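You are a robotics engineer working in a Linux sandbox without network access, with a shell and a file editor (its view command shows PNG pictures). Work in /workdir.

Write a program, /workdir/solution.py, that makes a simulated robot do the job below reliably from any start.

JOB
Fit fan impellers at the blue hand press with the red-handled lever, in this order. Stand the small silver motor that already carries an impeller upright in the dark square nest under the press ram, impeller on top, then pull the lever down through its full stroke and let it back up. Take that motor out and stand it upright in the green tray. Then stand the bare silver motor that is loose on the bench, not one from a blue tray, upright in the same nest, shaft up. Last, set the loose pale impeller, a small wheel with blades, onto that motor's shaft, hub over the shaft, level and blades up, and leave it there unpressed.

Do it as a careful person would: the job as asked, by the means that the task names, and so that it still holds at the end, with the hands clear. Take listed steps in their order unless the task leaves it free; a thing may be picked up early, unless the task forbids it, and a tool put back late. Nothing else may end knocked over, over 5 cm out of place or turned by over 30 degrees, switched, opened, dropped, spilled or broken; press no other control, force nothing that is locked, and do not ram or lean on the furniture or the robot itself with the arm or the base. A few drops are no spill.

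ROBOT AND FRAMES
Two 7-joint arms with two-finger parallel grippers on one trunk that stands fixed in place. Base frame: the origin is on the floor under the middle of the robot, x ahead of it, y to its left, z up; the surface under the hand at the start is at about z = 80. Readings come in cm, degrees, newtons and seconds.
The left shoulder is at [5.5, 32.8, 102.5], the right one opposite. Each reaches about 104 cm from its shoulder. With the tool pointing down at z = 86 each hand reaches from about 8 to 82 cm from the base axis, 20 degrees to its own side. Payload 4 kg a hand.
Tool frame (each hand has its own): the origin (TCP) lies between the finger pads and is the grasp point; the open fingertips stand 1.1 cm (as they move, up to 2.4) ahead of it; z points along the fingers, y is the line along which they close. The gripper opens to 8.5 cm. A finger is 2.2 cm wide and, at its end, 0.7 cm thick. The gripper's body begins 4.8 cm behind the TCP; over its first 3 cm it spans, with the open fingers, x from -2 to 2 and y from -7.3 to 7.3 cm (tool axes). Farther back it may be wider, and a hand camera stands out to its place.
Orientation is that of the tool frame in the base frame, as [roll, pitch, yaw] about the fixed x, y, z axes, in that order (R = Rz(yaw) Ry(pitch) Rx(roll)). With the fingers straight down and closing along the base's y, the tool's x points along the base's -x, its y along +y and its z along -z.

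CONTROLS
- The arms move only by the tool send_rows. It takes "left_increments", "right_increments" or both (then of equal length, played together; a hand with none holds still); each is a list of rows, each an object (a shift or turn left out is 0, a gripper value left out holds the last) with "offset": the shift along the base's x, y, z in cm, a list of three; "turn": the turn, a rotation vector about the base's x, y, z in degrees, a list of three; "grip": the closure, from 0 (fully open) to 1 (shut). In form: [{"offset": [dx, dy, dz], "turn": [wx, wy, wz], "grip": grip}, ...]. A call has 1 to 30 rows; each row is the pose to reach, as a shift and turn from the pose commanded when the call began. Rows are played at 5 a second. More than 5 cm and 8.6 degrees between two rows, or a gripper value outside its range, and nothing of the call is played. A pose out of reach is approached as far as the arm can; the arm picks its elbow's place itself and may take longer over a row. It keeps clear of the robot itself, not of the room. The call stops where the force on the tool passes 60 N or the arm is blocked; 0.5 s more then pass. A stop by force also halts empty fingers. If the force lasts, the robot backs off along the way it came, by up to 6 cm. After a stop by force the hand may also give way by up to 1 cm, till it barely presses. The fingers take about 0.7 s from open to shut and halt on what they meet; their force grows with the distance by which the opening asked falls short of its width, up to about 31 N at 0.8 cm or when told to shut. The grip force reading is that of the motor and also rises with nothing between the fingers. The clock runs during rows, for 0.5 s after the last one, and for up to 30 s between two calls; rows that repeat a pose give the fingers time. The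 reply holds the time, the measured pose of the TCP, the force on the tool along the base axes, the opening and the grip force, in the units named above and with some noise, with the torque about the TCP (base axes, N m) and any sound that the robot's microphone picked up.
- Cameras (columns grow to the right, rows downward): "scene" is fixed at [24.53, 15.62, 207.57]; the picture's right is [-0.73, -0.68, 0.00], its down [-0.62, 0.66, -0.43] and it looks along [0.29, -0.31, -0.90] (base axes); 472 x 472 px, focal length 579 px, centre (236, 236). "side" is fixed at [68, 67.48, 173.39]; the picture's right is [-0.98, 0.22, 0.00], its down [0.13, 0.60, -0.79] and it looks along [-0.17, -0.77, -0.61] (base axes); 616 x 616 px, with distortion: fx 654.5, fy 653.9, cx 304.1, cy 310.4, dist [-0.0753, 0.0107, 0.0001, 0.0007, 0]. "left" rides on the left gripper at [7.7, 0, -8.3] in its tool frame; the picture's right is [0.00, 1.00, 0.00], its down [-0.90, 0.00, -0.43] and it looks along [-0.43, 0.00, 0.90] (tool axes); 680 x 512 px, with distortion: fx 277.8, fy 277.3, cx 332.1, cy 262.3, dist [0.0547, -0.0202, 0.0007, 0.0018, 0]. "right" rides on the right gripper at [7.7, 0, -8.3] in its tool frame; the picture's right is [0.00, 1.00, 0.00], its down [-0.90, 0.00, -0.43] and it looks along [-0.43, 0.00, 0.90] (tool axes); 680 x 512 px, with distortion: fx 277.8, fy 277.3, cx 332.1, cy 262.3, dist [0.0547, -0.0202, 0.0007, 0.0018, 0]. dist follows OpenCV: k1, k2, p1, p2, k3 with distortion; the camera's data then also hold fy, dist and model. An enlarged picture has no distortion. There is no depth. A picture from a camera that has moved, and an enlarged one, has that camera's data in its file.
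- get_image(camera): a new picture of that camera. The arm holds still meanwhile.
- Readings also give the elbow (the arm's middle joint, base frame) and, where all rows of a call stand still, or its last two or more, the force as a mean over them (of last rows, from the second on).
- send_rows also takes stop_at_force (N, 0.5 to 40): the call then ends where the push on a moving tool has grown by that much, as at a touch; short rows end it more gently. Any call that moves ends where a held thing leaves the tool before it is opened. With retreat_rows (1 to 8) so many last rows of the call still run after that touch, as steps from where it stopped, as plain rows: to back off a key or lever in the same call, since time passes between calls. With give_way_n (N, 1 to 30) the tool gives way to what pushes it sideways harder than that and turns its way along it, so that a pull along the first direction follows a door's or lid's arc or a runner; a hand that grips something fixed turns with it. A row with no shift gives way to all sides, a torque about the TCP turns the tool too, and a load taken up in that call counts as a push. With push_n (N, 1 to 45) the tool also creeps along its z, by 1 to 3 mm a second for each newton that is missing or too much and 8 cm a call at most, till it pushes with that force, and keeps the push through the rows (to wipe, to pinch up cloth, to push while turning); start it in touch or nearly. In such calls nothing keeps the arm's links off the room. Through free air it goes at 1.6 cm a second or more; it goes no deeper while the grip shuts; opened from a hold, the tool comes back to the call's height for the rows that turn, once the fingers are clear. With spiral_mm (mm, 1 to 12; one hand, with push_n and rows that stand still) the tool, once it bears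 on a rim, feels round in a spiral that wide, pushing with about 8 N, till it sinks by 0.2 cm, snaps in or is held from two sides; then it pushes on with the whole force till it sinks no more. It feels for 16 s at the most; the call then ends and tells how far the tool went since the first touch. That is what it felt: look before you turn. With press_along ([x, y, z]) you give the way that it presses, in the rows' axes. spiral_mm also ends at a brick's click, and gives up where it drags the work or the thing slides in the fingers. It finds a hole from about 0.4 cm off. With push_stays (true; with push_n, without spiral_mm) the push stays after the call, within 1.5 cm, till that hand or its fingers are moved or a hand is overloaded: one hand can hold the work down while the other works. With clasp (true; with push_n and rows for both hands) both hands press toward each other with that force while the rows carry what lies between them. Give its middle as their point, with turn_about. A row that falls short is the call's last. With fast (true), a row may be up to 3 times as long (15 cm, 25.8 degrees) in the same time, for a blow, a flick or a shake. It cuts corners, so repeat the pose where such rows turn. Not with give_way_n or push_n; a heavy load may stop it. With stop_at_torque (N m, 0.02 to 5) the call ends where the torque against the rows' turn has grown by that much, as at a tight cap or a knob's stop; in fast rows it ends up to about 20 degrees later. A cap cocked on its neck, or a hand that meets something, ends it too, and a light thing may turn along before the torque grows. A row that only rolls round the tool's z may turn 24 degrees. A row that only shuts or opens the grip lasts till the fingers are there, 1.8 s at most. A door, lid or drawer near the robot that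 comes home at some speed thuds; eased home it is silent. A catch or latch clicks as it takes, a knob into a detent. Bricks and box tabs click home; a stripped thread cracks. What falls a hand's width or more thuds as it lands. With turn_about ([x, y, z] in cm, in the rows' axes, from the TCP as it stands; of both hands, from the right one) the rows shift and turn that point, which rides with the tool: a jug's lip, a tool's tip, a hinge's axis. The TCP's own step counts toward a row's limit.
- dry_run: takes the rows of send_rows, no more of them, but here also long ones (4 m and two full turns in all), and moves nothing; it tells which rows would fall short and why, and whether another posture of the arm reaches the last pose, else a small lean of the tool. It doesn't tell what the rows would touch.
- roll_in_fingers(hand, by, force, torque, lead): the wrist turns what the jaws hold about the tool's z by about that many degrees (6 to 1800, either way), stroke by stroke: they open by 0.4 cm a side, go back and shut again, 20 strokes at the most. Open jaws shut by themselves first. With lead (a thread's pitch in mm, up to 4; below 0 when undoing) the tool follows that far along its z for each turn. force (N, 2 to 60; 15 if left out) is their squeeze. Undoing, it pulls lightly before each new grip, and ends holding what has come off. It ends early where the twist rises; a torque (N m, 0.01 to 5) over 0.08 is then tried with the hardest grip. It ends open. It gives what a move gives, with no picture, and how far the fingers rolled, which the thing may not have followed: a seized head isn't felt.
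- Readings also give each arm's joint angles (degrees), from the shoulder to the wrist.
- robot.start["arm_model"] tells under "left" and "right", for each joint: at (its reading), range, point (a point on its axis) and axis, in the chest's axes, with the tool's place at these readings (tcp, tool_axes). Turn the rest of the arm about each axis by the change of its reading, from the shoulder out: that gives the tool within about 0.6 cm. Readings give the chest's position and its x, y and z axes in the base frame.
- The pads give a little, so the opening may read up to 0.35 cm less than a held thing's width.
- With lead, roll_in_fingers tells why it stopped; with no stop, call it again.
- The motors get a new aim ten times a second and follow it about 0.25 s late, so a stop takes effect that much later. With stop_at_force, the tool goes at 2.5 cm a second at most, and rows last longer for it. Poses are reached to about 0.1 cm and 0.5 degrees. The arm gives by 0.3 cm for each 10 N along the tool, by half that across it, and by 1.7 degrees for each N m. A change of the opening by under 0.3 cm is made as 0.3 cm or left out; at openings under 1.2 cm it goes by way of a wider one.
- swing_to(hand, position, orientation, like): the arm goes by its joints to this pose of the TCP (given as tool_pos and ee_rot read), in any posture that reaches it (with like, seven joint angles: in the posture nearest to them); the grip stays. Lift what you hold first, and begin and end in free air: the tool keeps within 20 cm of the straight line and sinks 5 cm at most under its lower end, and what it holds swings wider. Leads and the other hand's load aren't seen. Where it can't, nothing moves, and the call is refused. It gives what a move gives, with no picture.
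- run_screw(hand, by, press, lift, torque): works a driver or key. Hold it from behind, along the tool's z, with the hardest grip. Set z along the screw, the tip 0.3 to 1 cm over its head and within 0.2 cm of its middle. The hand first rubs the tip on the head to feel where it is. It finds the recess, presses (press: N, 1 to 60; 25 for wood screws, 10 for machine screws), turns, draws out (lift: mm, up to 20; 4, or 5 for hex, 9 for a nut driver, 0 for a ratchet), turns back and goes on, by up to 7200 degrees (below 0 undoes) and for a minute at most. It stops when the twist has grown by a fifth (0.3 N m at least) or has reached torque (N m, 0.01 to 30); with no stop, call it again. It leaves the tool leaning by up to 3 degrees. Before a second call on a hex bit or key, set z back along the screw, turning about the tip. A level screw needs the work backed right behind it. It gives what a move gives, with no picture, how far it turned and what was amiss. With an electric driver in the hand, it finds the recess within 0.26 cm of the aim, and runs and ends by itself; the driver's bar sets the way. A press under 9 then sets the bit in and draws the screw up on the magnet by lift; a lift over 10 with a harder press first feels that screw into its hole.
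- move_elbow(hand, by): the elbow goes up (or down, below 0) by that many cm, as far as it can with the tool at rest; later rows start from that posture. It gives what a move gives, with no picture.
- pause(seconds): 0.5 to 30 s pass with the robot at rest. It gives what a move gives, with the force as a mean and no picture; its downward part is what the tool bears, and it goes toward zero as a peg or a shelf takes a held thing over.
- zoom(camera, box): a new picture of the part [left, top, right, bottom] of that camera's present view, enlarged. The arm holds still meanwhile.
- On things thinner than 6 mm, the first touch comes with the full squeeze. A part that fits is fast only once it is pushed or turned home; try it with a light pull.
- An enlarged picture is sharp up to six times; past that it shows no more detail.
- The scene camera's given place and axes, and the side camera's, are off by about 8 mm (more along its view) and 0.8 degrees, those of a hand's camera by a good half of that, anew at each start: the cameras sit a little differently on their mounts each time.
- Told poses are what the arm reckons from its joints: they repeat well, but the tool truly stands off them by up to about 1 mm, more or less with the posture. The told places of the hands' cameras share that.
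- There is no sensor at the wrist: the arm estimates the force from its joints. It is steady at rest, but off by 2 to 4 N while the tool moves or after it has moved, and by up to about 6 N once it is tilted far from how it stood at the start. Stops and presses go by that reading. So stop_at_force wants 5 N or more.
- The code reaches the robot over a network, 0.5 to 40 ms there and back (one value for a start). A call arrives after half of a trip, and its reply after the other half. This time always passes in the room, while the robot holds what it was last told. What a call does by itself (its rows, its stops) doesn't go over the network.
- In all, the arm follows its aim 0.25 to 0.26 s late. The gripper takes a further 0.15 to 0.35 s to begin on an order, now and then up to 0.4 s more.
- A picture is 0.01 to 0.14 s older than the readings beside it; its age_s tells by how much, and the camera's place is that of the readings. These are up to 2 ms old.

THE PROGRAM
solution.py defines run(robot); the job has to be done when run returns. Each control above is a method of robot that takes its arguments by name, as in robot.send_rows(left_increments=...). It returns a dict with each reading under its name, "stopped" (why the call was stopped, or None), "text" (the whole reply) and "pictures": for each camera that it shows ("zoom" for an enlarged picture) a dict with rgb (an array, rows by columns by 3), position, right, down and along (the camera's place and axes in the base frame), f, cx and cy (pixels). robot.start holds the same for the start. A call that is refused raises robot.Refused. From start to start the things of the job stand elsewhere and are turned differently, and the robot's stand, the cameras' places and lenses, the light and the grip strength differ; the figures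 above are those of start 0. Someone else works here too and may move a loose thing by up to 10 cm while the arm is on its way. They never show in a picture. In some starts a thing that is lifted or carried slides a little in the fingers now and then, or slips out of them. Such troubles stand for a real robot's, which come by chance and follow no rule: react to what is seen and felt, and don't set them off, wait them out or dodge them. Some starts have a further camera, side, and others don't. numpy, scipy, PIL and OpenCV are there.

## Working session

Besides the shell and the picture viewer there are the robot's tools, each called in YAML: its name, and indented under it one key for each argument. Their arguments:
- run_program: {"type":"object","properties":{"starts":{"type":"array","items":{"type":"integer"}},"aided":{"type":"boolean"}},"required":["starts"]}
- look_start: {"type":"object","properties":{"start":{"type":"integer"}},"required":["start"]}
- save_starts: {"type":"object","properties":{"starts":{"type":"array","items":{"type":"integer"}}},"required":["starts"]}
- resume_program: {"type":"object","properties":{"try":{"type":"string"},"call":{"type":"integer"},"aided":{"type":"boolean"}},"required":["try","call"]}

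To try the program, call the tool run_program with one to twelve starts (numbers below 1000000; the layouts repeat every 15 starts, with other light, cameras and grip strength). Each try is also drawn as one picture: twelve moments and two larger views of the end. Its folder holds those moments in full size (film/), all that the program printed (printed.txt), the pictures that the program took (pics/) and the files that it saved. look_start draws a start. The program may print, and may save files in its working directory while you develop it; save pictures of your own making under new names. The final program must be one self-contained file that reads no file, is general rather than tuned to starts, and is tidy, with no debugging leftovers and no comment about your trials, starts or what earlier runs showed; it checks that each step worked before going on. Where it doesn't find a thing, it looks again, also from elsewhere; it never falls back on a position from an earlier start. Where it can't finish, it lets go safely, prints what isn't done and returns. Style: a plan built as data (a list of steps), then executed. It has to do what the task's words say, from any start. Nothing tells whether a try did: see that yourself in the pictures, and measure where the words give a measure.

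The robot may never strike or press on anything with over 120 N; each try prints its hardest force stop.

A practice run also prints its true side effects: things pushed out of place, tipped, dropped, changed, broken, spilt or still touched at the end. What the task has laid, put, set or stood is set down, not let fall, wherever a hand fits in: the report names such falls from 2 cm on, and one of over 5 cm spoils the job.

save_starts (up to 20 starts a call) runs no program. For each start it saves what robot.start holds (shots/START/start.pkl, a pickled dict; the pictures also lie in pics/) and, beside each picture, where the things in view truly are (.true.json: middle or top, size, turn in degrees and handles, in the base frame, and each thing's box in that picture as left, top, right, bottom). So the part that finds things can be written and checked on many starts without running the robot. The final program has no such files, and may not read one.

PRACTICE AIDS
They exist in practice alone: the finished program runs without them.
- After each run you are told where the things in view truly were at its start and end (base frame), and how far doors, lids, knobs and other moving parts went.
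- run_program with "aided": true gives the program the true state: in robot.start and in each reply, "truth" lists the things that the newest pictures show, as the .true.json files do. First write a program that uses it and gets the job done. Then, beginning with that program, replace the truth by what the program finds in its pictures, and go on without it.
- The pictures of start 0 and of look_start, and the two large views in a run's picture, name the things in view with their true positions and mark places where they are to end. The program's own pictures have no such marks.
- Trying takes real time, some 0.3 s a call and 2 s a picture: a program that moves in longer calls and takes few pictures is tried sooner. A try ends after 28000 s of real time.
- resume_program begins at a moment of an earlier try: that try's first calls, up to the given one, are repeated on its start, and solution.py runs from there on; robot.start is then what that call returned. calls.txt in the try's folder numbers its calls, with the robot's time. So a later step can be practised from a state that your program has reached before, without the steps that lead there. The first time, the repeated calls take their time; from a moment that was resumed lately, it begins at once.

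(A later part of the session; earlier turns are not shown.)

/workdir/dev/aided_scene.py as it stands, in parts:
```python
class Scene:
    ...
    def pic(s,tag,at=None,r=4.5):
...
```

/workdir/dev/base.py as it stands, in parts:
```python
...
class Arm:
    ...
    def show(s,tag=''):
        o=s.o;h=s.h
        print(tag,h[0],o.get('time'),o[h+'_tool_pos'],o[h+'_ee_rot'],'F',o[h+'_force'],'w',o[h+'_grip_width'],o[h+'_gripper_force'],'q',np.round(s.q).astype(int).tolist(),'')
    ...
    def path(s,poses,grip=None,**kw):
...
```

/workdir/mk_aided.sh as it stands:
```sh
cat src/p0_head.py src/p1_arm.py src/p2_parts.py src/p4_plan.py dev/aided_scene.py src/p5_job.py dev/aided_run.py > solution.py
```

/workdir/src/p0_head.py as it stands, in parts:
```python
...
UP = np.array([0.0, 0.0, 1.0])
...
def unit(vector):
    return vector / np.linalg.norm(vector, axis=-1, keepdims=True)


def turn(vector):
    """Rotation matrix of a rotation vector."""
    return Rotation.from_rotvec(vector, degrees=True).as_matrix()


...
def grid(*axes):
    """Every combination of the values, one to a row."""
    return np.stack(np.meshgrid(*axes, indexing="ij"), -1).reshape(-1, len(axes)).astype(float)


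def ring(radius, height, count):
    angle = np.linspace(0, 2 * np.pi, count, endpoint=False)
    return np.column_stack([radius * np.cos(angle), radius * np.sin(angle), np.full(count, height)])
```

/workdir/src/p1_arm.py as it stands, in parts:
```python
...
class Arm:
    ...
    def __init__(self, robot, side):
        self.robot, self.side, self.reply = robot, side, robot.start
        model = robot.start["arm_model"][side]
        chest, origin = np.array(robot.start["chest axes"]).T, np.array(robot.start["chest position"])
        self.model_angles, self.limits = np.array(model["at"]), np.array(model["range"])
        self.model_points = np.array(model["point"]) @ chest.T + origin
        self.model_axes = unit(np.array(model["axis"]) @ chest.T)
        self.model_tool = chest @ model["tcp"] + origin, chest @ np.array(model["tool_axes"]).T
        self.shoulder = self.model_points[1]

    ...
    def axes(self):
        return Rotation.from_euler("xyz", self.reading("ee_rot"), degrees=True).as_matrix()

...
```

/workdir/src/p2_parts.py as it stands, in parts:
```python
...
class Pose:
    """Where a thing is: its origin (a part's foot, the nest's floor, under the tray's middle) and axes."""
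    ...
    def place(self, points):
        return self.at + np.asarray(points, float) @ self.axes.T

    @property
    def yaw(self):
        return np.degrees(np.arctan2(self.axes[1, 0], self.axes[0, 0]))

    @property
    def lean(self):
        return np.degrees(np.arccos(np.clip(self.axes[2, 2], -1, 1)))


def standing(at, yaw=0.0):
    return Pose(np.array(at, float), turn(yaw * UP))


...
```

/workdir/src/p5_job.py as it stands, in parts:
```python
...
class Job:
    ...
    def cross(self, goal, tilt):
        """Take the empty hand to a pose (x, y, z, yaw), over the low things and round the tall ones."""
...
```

View /workdir/v/t.png

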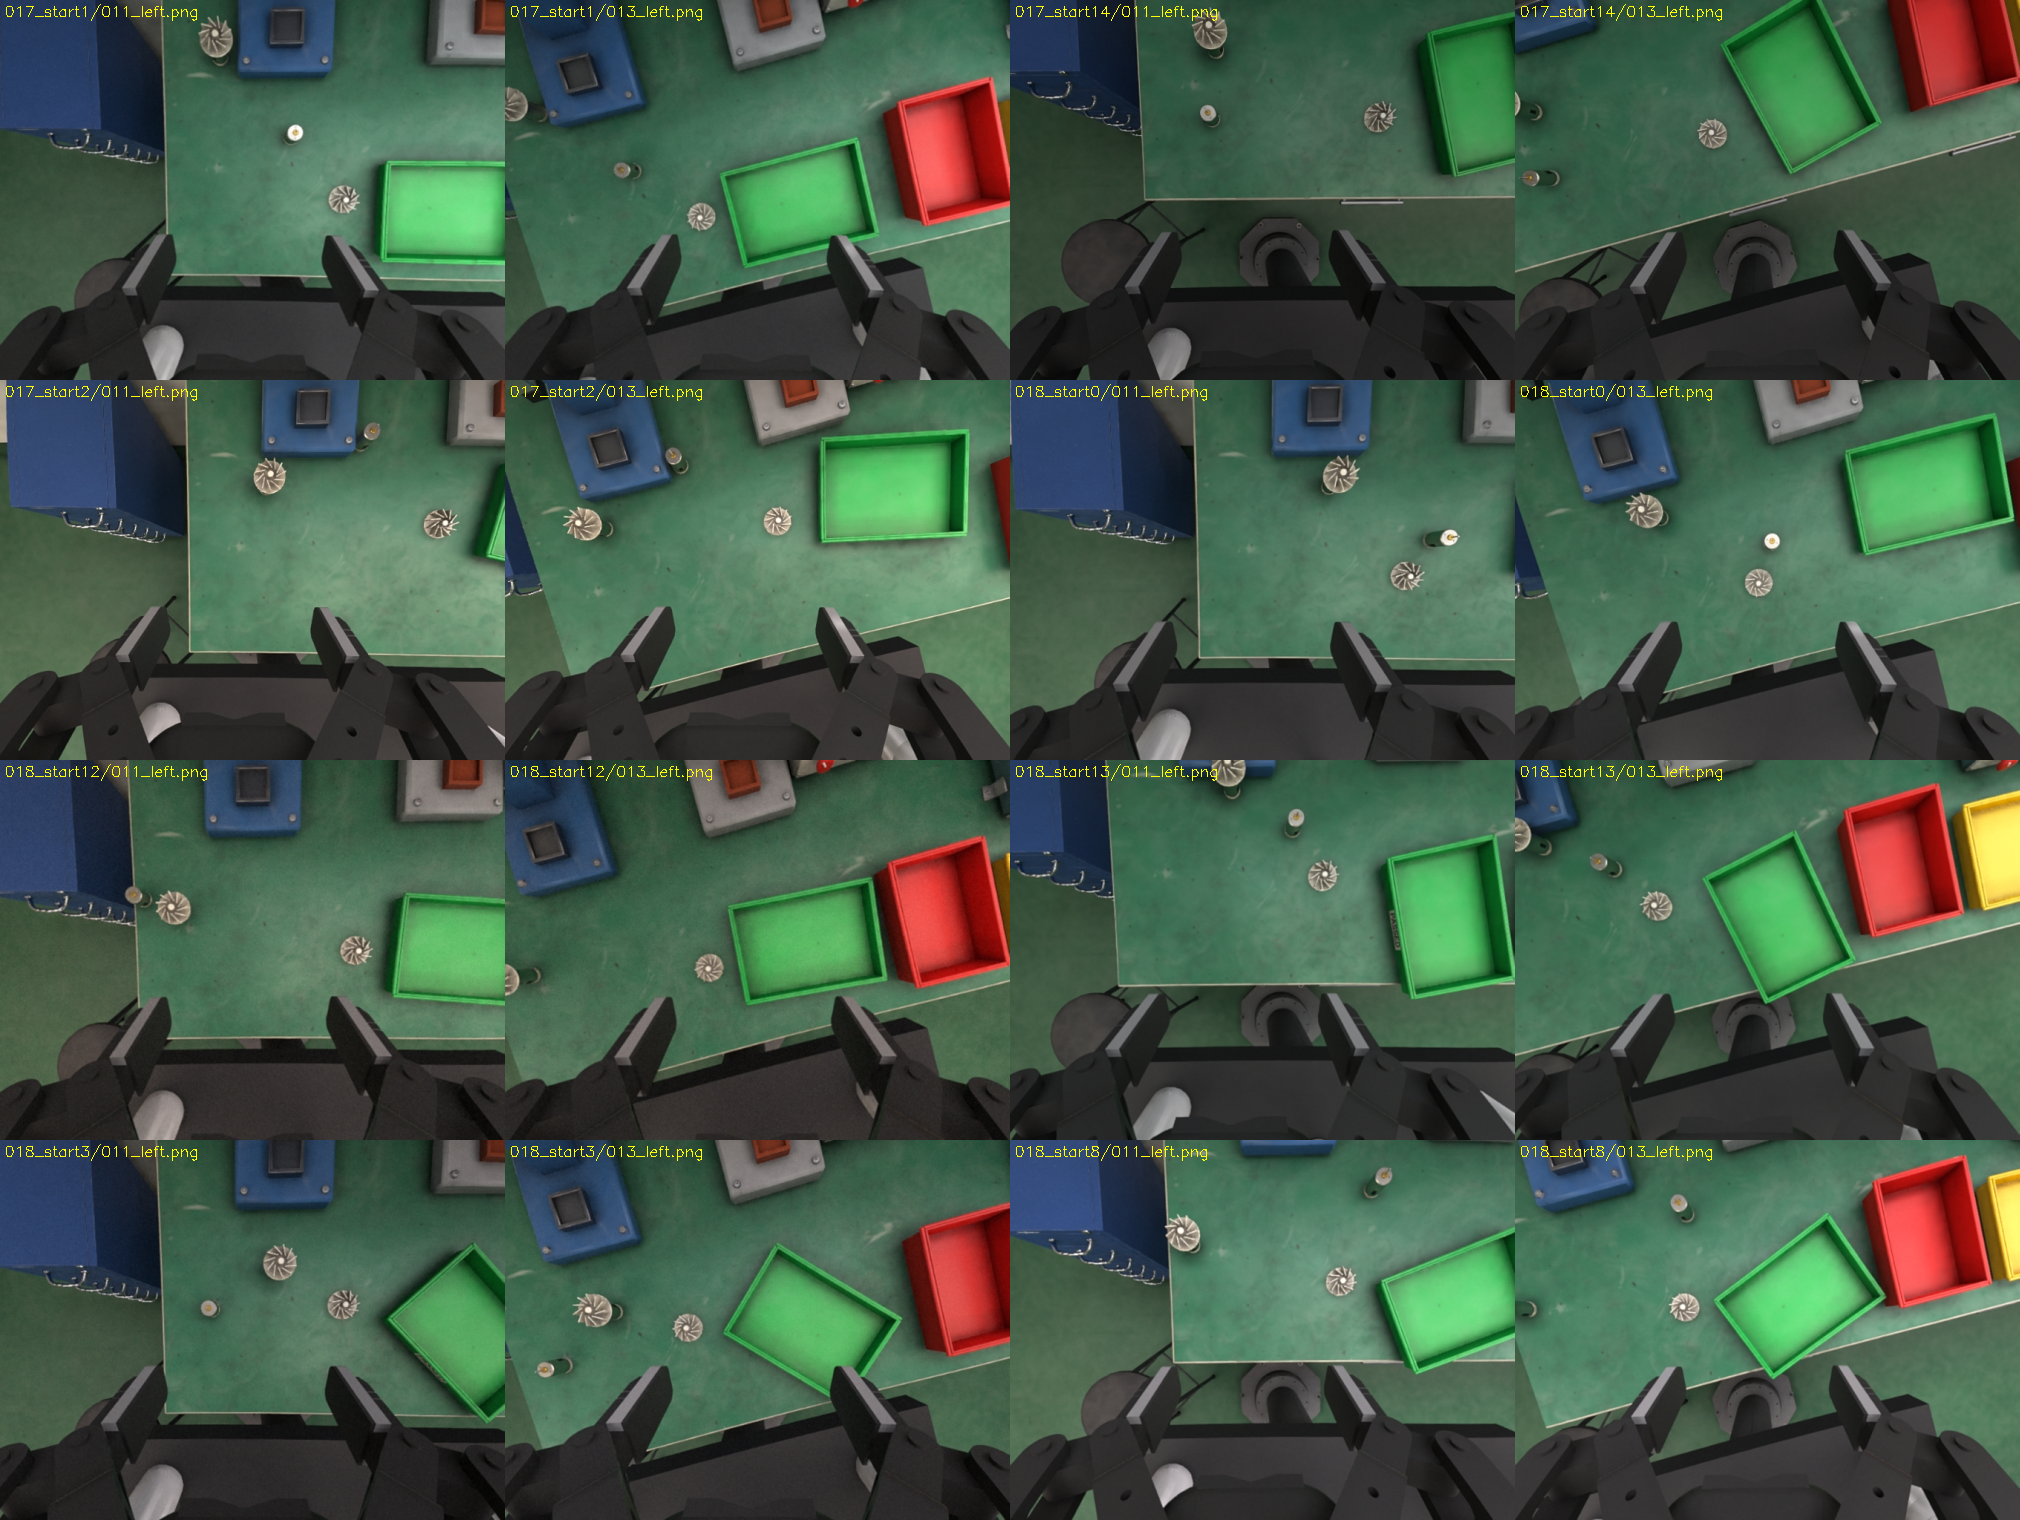

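```bash
cd /workdir; python - <<'E'
import re
s=open('src/p2_parts.py').read()
s=s.replace('''        return self.at + np.asarray(points, float) @ self.axes.T
''','''        return self.at + np.asarray(points, float) @ self.axes.T

    def local(self, points):
        return (points - self.at) @ self.axes

    def carry(self, other):
        """The pose that is given in this one's frame."""
        return Pose(self.place(other.at), self.axes @ other.axes)

    def relative(self, other):
        """The other pose in this one's frame."""
        return Pose(self.local(other.at), self.axes.T @ other.axes)
''')
open('src/p2_parts.py','w').write(s)
E
cat > src/p3a_fit.py <<'E'
# ------------------------------------------------------------------------------ pictures and fits

class Picture:
    """A picture of the hand's camera, with the camera's mounting error taken out."""

    def __init__(self, data, mounting):
        self.told = Pose(np.array(data["position"], float),
                         Rotation.from_matrix(np.array([data["right"], data["down"], data["along"]]).T).as_matrix())
        self.camera = self.told.carry(mounting)
        self.focal = np.array([data["f"], data.get("fy", data["f"])])
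        self.centre = np.array([data["cx"], data["cy"]]) - 0.5
        self.distortion = data.get("dist", [0] * 5)
        self.rgb = cv2.GaussianBlur(np.asarray(data["rgb"], np.float32), (0, 0), 0.8)

    def project(self, points):
        """Pixels of points; far outside the picture for points that are not well in front."""
        x, y, z = np.moveaxis(self.camera.local(points), -1, 0)
        front = z > 0.45 * np.hypot(x, y)
        x, y = x / np.where(front, z, 1e9), y / np.where(front, z, 1e9)
        k1, k2, p1, p2, k3 = self.distortion
        r2 = x * x + y * y
        gain = 1 + r2 * (k1 + r2 * (k2 + r2 * k3)) + 2 * (p1 * y + p2 * x)
        pixels = np.stack([x * gain + p2 * r2, y * gain + p1 * r2], -1) * self.focal + self.centre
        return np.where(front[..., None], pixels, -1e4)

    def inside(self, pixels):
        return np.all((pixels > 3) & (pixels < np.array(self.rgb.shape[1::-1]) - 4), -1)

    @staticmethod
    def sample(image, pixels, **border):
        return cv2.remap(image, pixels.astype(np.float32), None, cv2.INTER_LINEAR, **border)

    def edges_across(self, pixels, normals, reach):
        """Offsets and strengths (0 to 1) of the edges that cross each normal within reach."""
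        offsets = np.arange(-reach - 2, reach + 3)
        lines = pixels[:, None] + offsets[:, None] * normals[:, None]
        along = normals[:, None, ::-1] * [1, -1]
        profiles = sum(self.sample(self.rgb, lines + side * along, borderMode=cv2.BORDER_REPLICATE)
                       for side in (-2, 0, 2)) / 3
        profiles = np.log(profiles + 25)
        slope = np.linalg.norm(profiles[:, 2:] - profiles[:, :-2], axis=-1)
        before, at, after = slope[:, :-2], slope[:, 1:-1], slope[:, 2:]
        peak = (at > before) & (at >= after)
        shift = np.where(peak, 0.5 * (after - before) / np.maximum(2 * at - before - after, 1e-9), 0)
        return offsets[2:-2] + shift, peak * at ** 2 / (at ** 2 + 0.07 ** 2)


class Model:
    """A thing as convex solids, each given by its corners, with sample points along their edges."""

    def __init__(self, solids, spacing):
        self.planes, samples = [], []
        for corners in solids:
            hull = spatial.ConvexHull(corners)
            self.planes.append(np.unique(hull.equations.round(6), axis=0))
            normals = hull.equations[:, :3]
            for face, corner in np.ndindex(hull.simplices.shape):
                other = hull.neighbors[face, corner]
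                if other > face and normals[face] @ normals[other] < 0.9999:
                    first, last = corners[np.delete(hull.simplices[face], corner)]
                    count = round(np.linalg.norm(last - first) / spacing)
                    samples += [(first + t * (last - first), unit(last - first), normals[face], normals[other])
                                for t in (np.arange(count) + 0.5) / max(count, 1)]
        self.points, self.tangents, *self.faces = np.swapaxes(samples, 0, 1)

    def hides(self, points, eye):
        """Which points lie behind the solids, all in the model's frame."""
        hidden = np.zeros(len(points), bool)
        for planes in self.planes:
            depth = points @ planes[:, :3].T + planes[:, 3] + 0.01
            rate = (eye - points) @ planes[:, :3].T + 1e-12
            enter = np.where(rate < 0, -depth / rate, 0).max(1)
            hidden |= enter < np.where(rate > 0, -depth / rate, 1).min(1)
        return hidden

    def visible(self, pose, picture, blockers):
        """Points and tangents of the outline and of the sharp edges that the picture can show."""
        eye = pose.local(picture.camera.at)
        first, second = (np.sum(normal * (eye - self.points), 1) > 0 for normal in self.faces)
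        sharp = np.sum(self.faces[0] * self.faces[1], 1) < 0.6
        chosen = np.flatnonzero(((first != second) | first & sharp)
                                & picture.inside(picture.project(pose.place(self.points))))
        for model, at in [(self, pose), *blockers]:
            chosen = chosen[~model.hides(at.local(pose.place(self.points[chosen])), at.local(picture.camera.at))]
        return pose.place(self.points[chosen]), self.tangents[chosen] @ pose.axes.T


def fit(model, pose, pictures, freedom, reach):
    """Move a model until its edges lie on those in the pictures; gives the pose and the share that do.

    freedom is how far the first pose may be off (three shifts, three turns; 0 holds one fixed),
    and reach how many cm away an edge is looked for at first.
    """
    freedom = np.array(freedom) * [1, 1, 1, *[np.radians(1)] * 3]
    pivot, total, share = model.points.mean(0), np.zeros(6), 0.0
    for near in (reach, reach / 2.5, reach / 6, 0):
        terms = []
        for picture in pictures:
            points, tangents = model.visible(pose, picture, picture.blockers)
            if len(points) < 8:
                continue
            pixels = picture.project(points)
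            rates = np.stack([picture.project(points + 0.01 * way) - pixels for way in np.eye(3)], -1) / 0.01
            normals = unit(np.einsum("nij,nj->ni", rates, tangents)[:, ::-1] * [1, -1])
            pull = np.einsum("ni,nij->nj", normals, rates)
            spread = max(near * np.median(np.linalg.norm(pull, axis=1)) / 2, 1.5)
            jacobian = np.hstack([pull, np.cross(points - pose.place(pivot), pull)]) * freedom
            terms.append((jacobian, spread, *picture.edges_across(pixels, normals, int(2.5 * spread) + 2)))
        if not terms:
            return pose, 0.0
        step = np.zeros(6)
        for narrowing in np.geomspace(1, 0.5, 7):
            matrix, vector, matched = np.eye(6), -total, []
            for jacobian, spread, offsets, strengths in terms:
                sigma = spread * narrowing
                votes = strengths * np.exp(-0.5 * ((offsets - (jacobian @ step)[:, None]) / sigma) ** 2)
                weights = 1 / (votes.sum(1) + 0.15) / sigma ** 2
                matrix += jacobian.T @ (jacobian * (weights * votes.sum(1))[:, None])
                vector += jacobian.T @ (weights * np.sum(votes * offsets, 1))
                matched.append(votes.max(1))
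            step = np.linalg.solve(matrix, vector)
        total, share = total + step, np.concatenate(matched).mean()
        rotation, middle = turn(np.degrees(step * freedom)[3:]), pose.place(pivot)
        pose = Pose(middle + (step * freedom)[:3] + rotation @ (pose.at - middle), rotation @ pose.axes)
    return pose, share


E
cat > dev/vl.py <<'E'
"""dev loader"""
import json,glob,os,sys,time
G={}
def load(*names):
    src=''.join(open('/workdir/src/'+n).read() for n in names)
    exec(compile(src,'all','exec'),globals())
load('p0_head.py','p1_arm.py','p2_parts.py','p3a_fit.py',*[n for n in ['p3b_models.py'] if os.path.exists('/workdir/src/'+n)])
np.set_printoptions(precision=3,suppress=True,linewidth=170)
NOM=Pose(np.zeros(3),np.eye(3))
def rawpic(f):
    p=json.load(open(f.replace('.png','.json'))); p['rgb']=cv2.imread(f)[...,::-1].copy(); return p
def PIC(f,m=None):
    p=Picture(rawpic(f),m or NOM); p.blockers=[]; p.file=f; p.raw=cv2.imread(f); return p
def runlog(run):
    L=json.load(open(f'/workdir/runs/{run}/log.json'))
    fs=[f for f in sorted(glob.glob(f'/workdir/runs/{run}/pics/*.png')) if ('left' in f or 'zoom' in f) and not os.path.basename(f).startswith(('000','001'))]
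    for l,f in zip(L,fs):
        l['file']=f; l['T']={t['name']:t for t in l['truth']}; l['tool']=Pose(np.array(l['tcp']),np.array(l['axes']))
        assert abs(json.load(open(f.replace('.png','.json')))['cx']-l['cx'])<.01
    return L
def overlay(pic,items,scale=1,crop=None):
    im=cv2.resize(pic.raw,None,fx=scale,fy=scale,interpolation=cv2.INTER_CUBIC); allp=[]
    for (m,pose),c in zip(items,[(0,0,255),(255,0,255),(0,255,255),(255,255,0)]*5):
        pts,_=m.visible(pose,pic,pic.blockers); px=(pic.project(pts)+.5)*scale-.5; allp.append(px)
        for u,v in px: cv2.circle(im,(int(round(u*16)),int(round(v*16))),14,c,-1,cv2.LINE_AA,4)
    if crop:
        px=np.vstack(allp); a=np.maximum(px.min(0)-crop,0).astype(int); b=(px.max(0)+crop).astype(int); im=im[a[1]:b[1],a[0]:b[0]]
    return im
def sheet(ims,n,H,out='/workdir/v/t.png',labels=None):
    ims=[cv2.resize(i,None,fx=H/i.shape[0],fy=H/i.shape[0],interpolation=cv2.INTER_AREA if H<i.shape[0] else cv2.INTER_CUBIC) for i in ims]
    if labels:
        for i,l in zip(ims,labels): cv2.putText(i,str(l),(4,16),0,.5,(0,255,255),1)
    w=max(i.shape[1] for i in ims); h=max(i.shape[0] for i in ims)
    ims=[np.pad(i,((0,h-i.shape[0]),(0,w-i.shape[1]),(0,0))) for i in ims]
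    while len(ims)%n: ims.append(ims[0]*0)
    cv2.imwrite(out,np.vstack([np.hstack(ims[i:i+n]) for i in range(0,len(ims),n)]))
RUNS=['017_start1','017_start14','017_start2','018_start0','018_start12','018_start13','018_start29','018_start3','018_start8','018_start9']
E
cat > dev/w1.py <<'E'
import sys; sys.path.insert(0,'/workdir/dev')
from vl import *
L=runlog('018_start9')
p=PIC('/workdir/runs/018_start9/pics/120_zoom.png')
# rectify at blade top height
def rect(p,c,z,r=3.2,s=.008):
    a=np.arange(-r,r,s); P=np.stack(np.meshgrid(a,-a),-1); P=np.dstack([P+c,np.full(P.shape[:2],z)])
    im=cv2.remap(p.raw,p.project(P).astype(np.float32),None,cv2.INTER_CUBIC)
    for k in np.arange(-3,3.1,1):
        i=int(round((k+r)/s)); im[i,::6]=(0,0,255); im[::6,i]=(0,0,255)
    return im
sheet([rect(p,np.array([48.7,13.7]),z) for z in (80.2,81.4)],2,800)
E
python dev/w1.py
```

```text
(no output)
```

View /workdir/v/t.png

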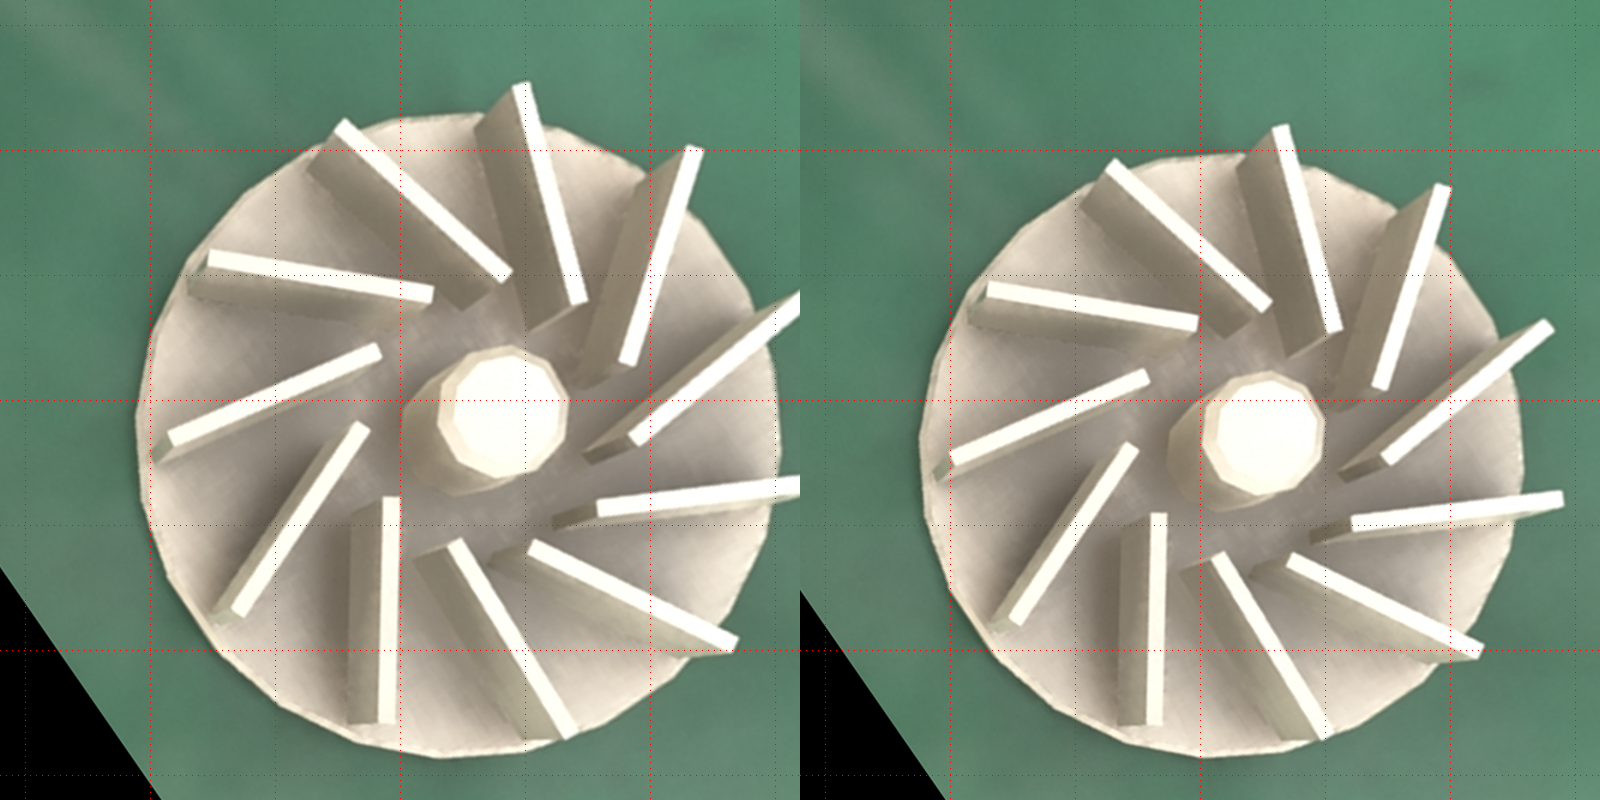

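```bash
cd /workdir; cat > dev/shape.py <<'E'
from vl import *
def indexed(solids,spacing):
    idx=[];off=0
    for corners in solids:
        hull=spatial.ConvexHull(corners); normals=hull.equations[:,:3]
        for face,corner in np.ndindex(hull.simplices.shape):
            other=hull.neighbors[face,corner]
            if other>face and normals[face]@normals[other]<.9999:
                a,b=np.delete(hull.simplices[face],corner); count=round(np.linalg.norm(corners[b]-corners[a])/spacing)
                idx+=[(a+off,b+off,t) for t in (np.arange(count)+.5)/max(count,1)]
        off+=len(corners)
    return np.array(idx)
def shape_fit(builder,params,free,obs,spacing,sigma=1.5,iters=4,reach=.1,verbose=True):
    """obs: list of [pictures,pose,freedom,extra]"""
    params=dict(params)
    for it in range(iters):
        H=np.eye(len(free))*10; g=np.zeros(len(free)); sh=[]; cache={}
        for o in obs:
            ex=o[3] if len(o)>3 else {}; key=str(ex)
            if key not in cache:
                solids=builder(**params,**ex); m=Model(solids,spacing); idx=indexed(solids,spacing); a,b=idx[:,0].astype(int),idx[:,1].astype(int); t=idx[:,2:]
                D=[]
                for k in free:
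                    C=np.vstack(builder(**{**params,k:params[k]+.01},**ex)); D.append((C[a]*(1-t)+C[b]*t-m.points)/.01)
                cache[key]=m,np.stack(D,-1),spatial.cKDTree(m.points)
            m,D,tree=cache[key]
            o[1],s=fit(m,o[1],o[0],o[2],reach); sh.append(s); pose=o[1]
            fr=np.array(o[2])*[1,1,1,*[np.radians(1)]*3]; Js=[];W=[];R=[]
            for p in o[0]:
                pts,tan=m.visible(pose,p,p.blockers)
                if len(pts)<8: continue
                ii=tree.query(pose.local(pts))[1]; px=p.project(pts)
                rates=np.stack([p.project(pts+.01*w)-px for w in np.eye(3)],-1)/.01
                n=unit(np.einsum('nij,nj->ni',rates,tan)[:,::-1]*[1,-1]); pull=np.einsum('ni,nij->nj',n,rates)
                off,st=p.edges_across(px,n,int(4*sigma)+2); v=st*np.exp(-.5*(off/sigma)**2)
                W.append(v.sum(1)/(v.sum(1)+.15)); R.append((v*off).sum(1)/(v.sum(1)+1e-9))
                Js.append(np.hstack([np.hstack([pull,np.cross(pts-pose.place(m.points.mean(0)),pull)])*fr,np.einsum('nj,njk->nk',pull@pose.axes,D[ii])]))
            if not Js: continue
            J=np.vstack(Js);W=np.concatenate(W);R=np.concatenate(R); A=J.T@(J*W[:,None]); bb=J.T@(W*R); A[:6,:6]+=np.eye(6)
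            K=A[6:,:6]@np.linalg.inv(A[:6,:6]); H+=A[6:,6:]-K@A[:6,6:]; g+=bb[6:]-K@bb[:6]
        d=np.linalg.solve(H,g)
        for k,x in zip(free,d): params[k]+=x
        if verbose: print(round(np.mean(sh),3),round(min(sh),2),{k:round(float(params[k]),3) for k in free})
    return params
def box(x0,x1,y0,y1,z0,z1): return grid([x0,x1],[y0,y1],[z0,z1])
def drum(r,z0,z1,n=24): return np.vstack([ring(r,z0,n),ring(r,z1,n)])
def turned(prof,n=24): return np.vstack([ring(r,z,n) for r,z in prof])
def wheel(R=2.6,td=.15,c=.04,rh=.5,hh=1.55,ch=.07,x0=.74,x1=.86,y0=.62,y1=2.33,hb=1.4,z0=0.):
    return [drum(R,z0,td),turned([(rh,td),(rh,hh-ch),(rh-ch,hh)],12)]+[box(x0,x1,y0,y1,td,hb)@turn(k*360/11*UP).T for k in range(11)]
E
cat > dev/w2.py <<'E'
import sys; sys.path.insert(0,'/workdir/dev')
from shape import *
m=Model(wheel(),.2); print(len(m.points))
L=runlog('018_start9'); ims=[];obs=[]
for l in L:
    n=os.path.basename(l['file'])[:3]
    if n not in ('026','033','047','078','090','120','128','130','136'): continue
    p=PIC(l['file']); t=l['T']['unchecked impeller' if n>='120' else 'impeller']; c=np.array(t['centre'])-.78*UP
    t0=time.time()
    best=max((fit(m,standing(c,y),[p],[1,1,1,2,2,10],.6) for y in (0,8,16,24)),key=lambda r:r[1])
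    pose,s=fit(m,best[0],[p],[1,1,1,10,10,10],.15)
    print(n,pose.at-c,round(pose.lean,1),round(pose.yaw,1),round(s,2),round(time.time()-t0,2))
    ims.append(overlay(p,[(m,pose)],2,30)); obs.append([[p],pose,[1,1,1,10,10,10]])
sheet(ims,3,600)
P=shape_fit(wheel,dict(R=2.6,td=.15,rh=.5,hh=1.55,ch=.07,x0=.74,x1=.86,y0=.62,y1=2.33,hb=1.4),['td','rh','hh','ch','x0','x1','y0','y1','hb'],obs,.2,sigma=3,iters=4)
E
python dev/w2.py
```

```text
992
026 [ 0.043 -0.417  0.006] 0.3 2.8 0.61 0.1
033 [ 0.027 -0.406 -0.035] 0.3 3.9 0.61 0.09
047 [ 0.025 -0.402  0.043] 0.3 3.9 0.63 0.1
078 [-0.139 -0.406  0.018] 0.2 17.3 0.56 0.09
090 [-0.132 -0.349  0.031] 0.4 17.5 0.59 0.1
120 [ 0.474 -0.275  0.015] 0.3 15.3 0.6 0.1
128 [ 0.224 -0.369 -0.05 ] 0.6 18.0 0.58 0.09
130 [ 0.217 -0.411 -0.013] 0.4 18.1 0.62 0.09
136 [ 0.179 -0.323 -0.006] 0.2 18.1 0.6 0.09
0.6 0.56 {'td': 0.099, 'rh': 0.493, 'hh': 1.529, 'ch': 0.071, 'x0': 0.736, 'x1': 0.859, 'y0': 0.637, 'y1': 2.346, 'hb': 1.342}
0.668 0.63 {'td': 0.08, 'rh': 0.491, 'hh': 1.537, 'ch': 0.095, 'x0': 0.733, 'x1': 0.858, 'y0': 0.644, 'y1': 2.352, 'hb': 1.316}
0.674 0.64 {'td': 0.074, 'rh': 0.49, 'hh': 1.521, 'ch': 0.09, 'x0': 0.733, 'x1': 0.858, 'y0': 0.647, 'y1': 2.355, 'hb': 1.306}
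0.671 0.64 {'td': 0.072, 'rh': 0.489, 'hh': 1.524, 'ch': 0.096, 'x0': 0.732, 'x1': 0.858, 'y0': 0.648, 'y1': 2.356, 'hb': 1.302}
```

View /workdir/v/t.png

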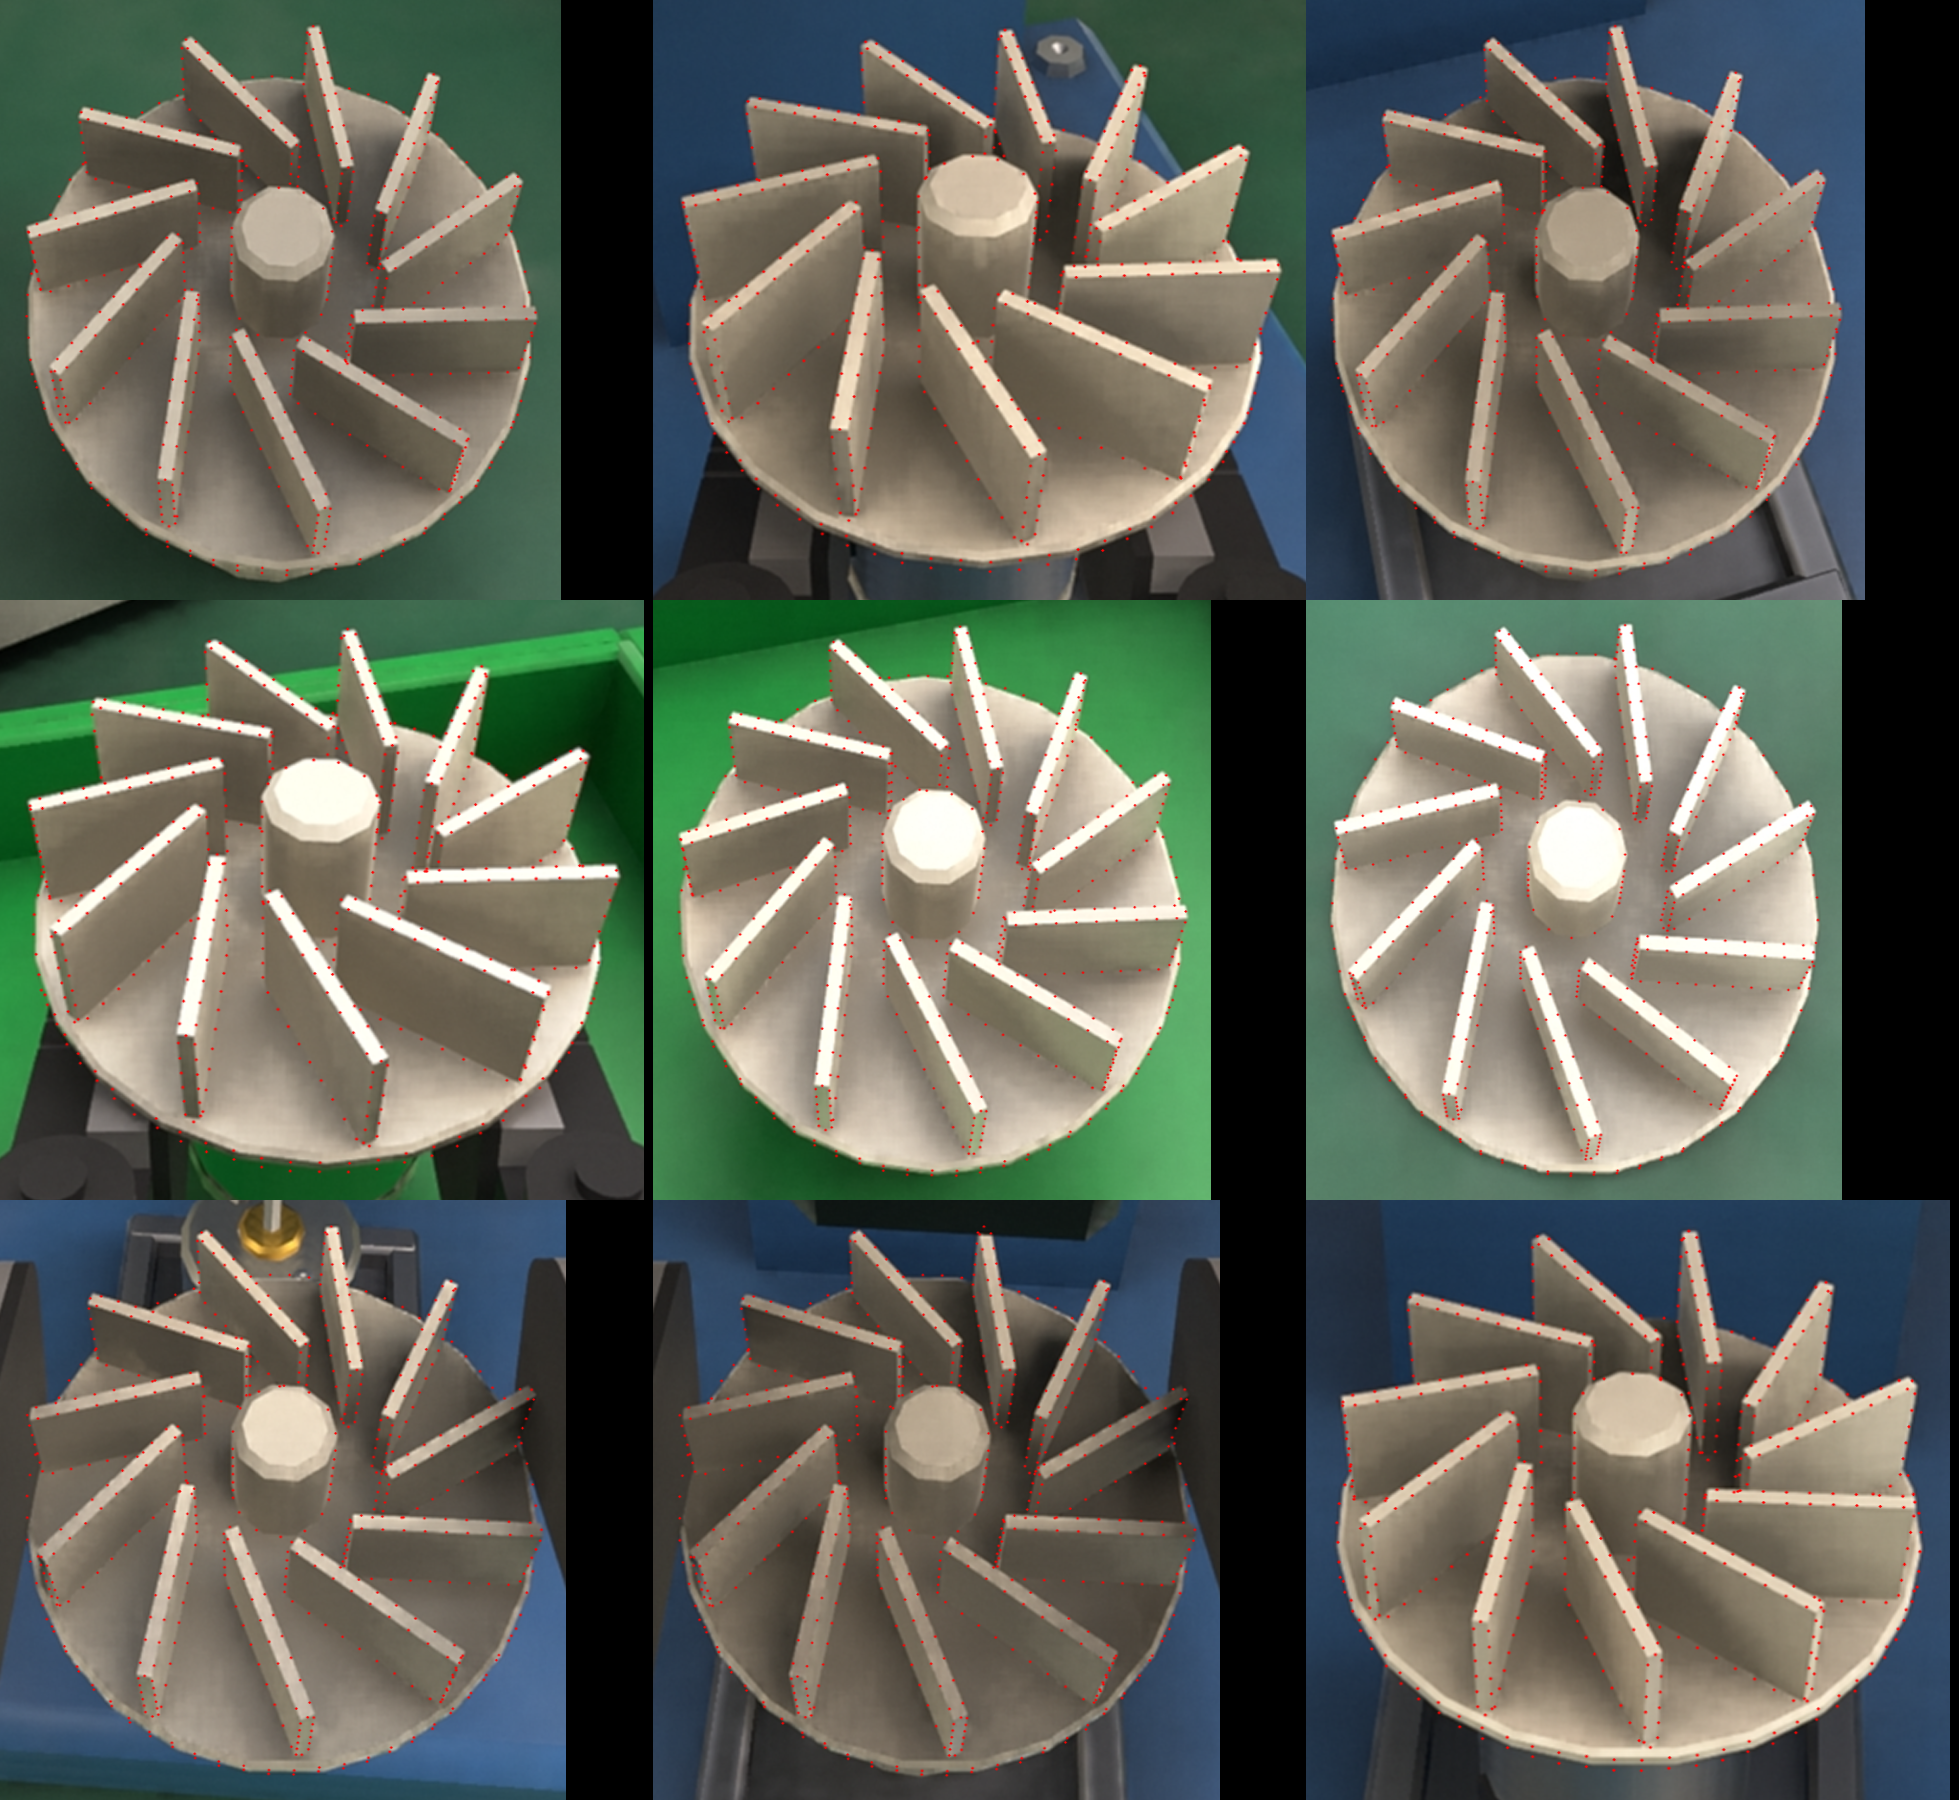

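```bash
cd /workdir; python - <<'E'
import cv2,numpy as np
ims=[]
for f in ['018_start9/pics/001_zoom','018_start12/pics/001_zoom','018_start9/pics/090_zoom','018_start9/pics/128_zoom']:
    im=cv2.imread('runs/'+f+'.png'); im=(255*(im/255.)**.6).astype(np.uint8)
    ims.append(cv2.resize(np.hstack([im[30:440,:200],im[30:440,480:]]),None,fx=2.4,fy=2.4,interpolation=cv2.INTER_CUBIC))
cv2.imwrite('v/t.png',np.vstack([np.hstack(ims[:2]),np.hstack(ims[2:])]))
E
```

```text
(no output)
```

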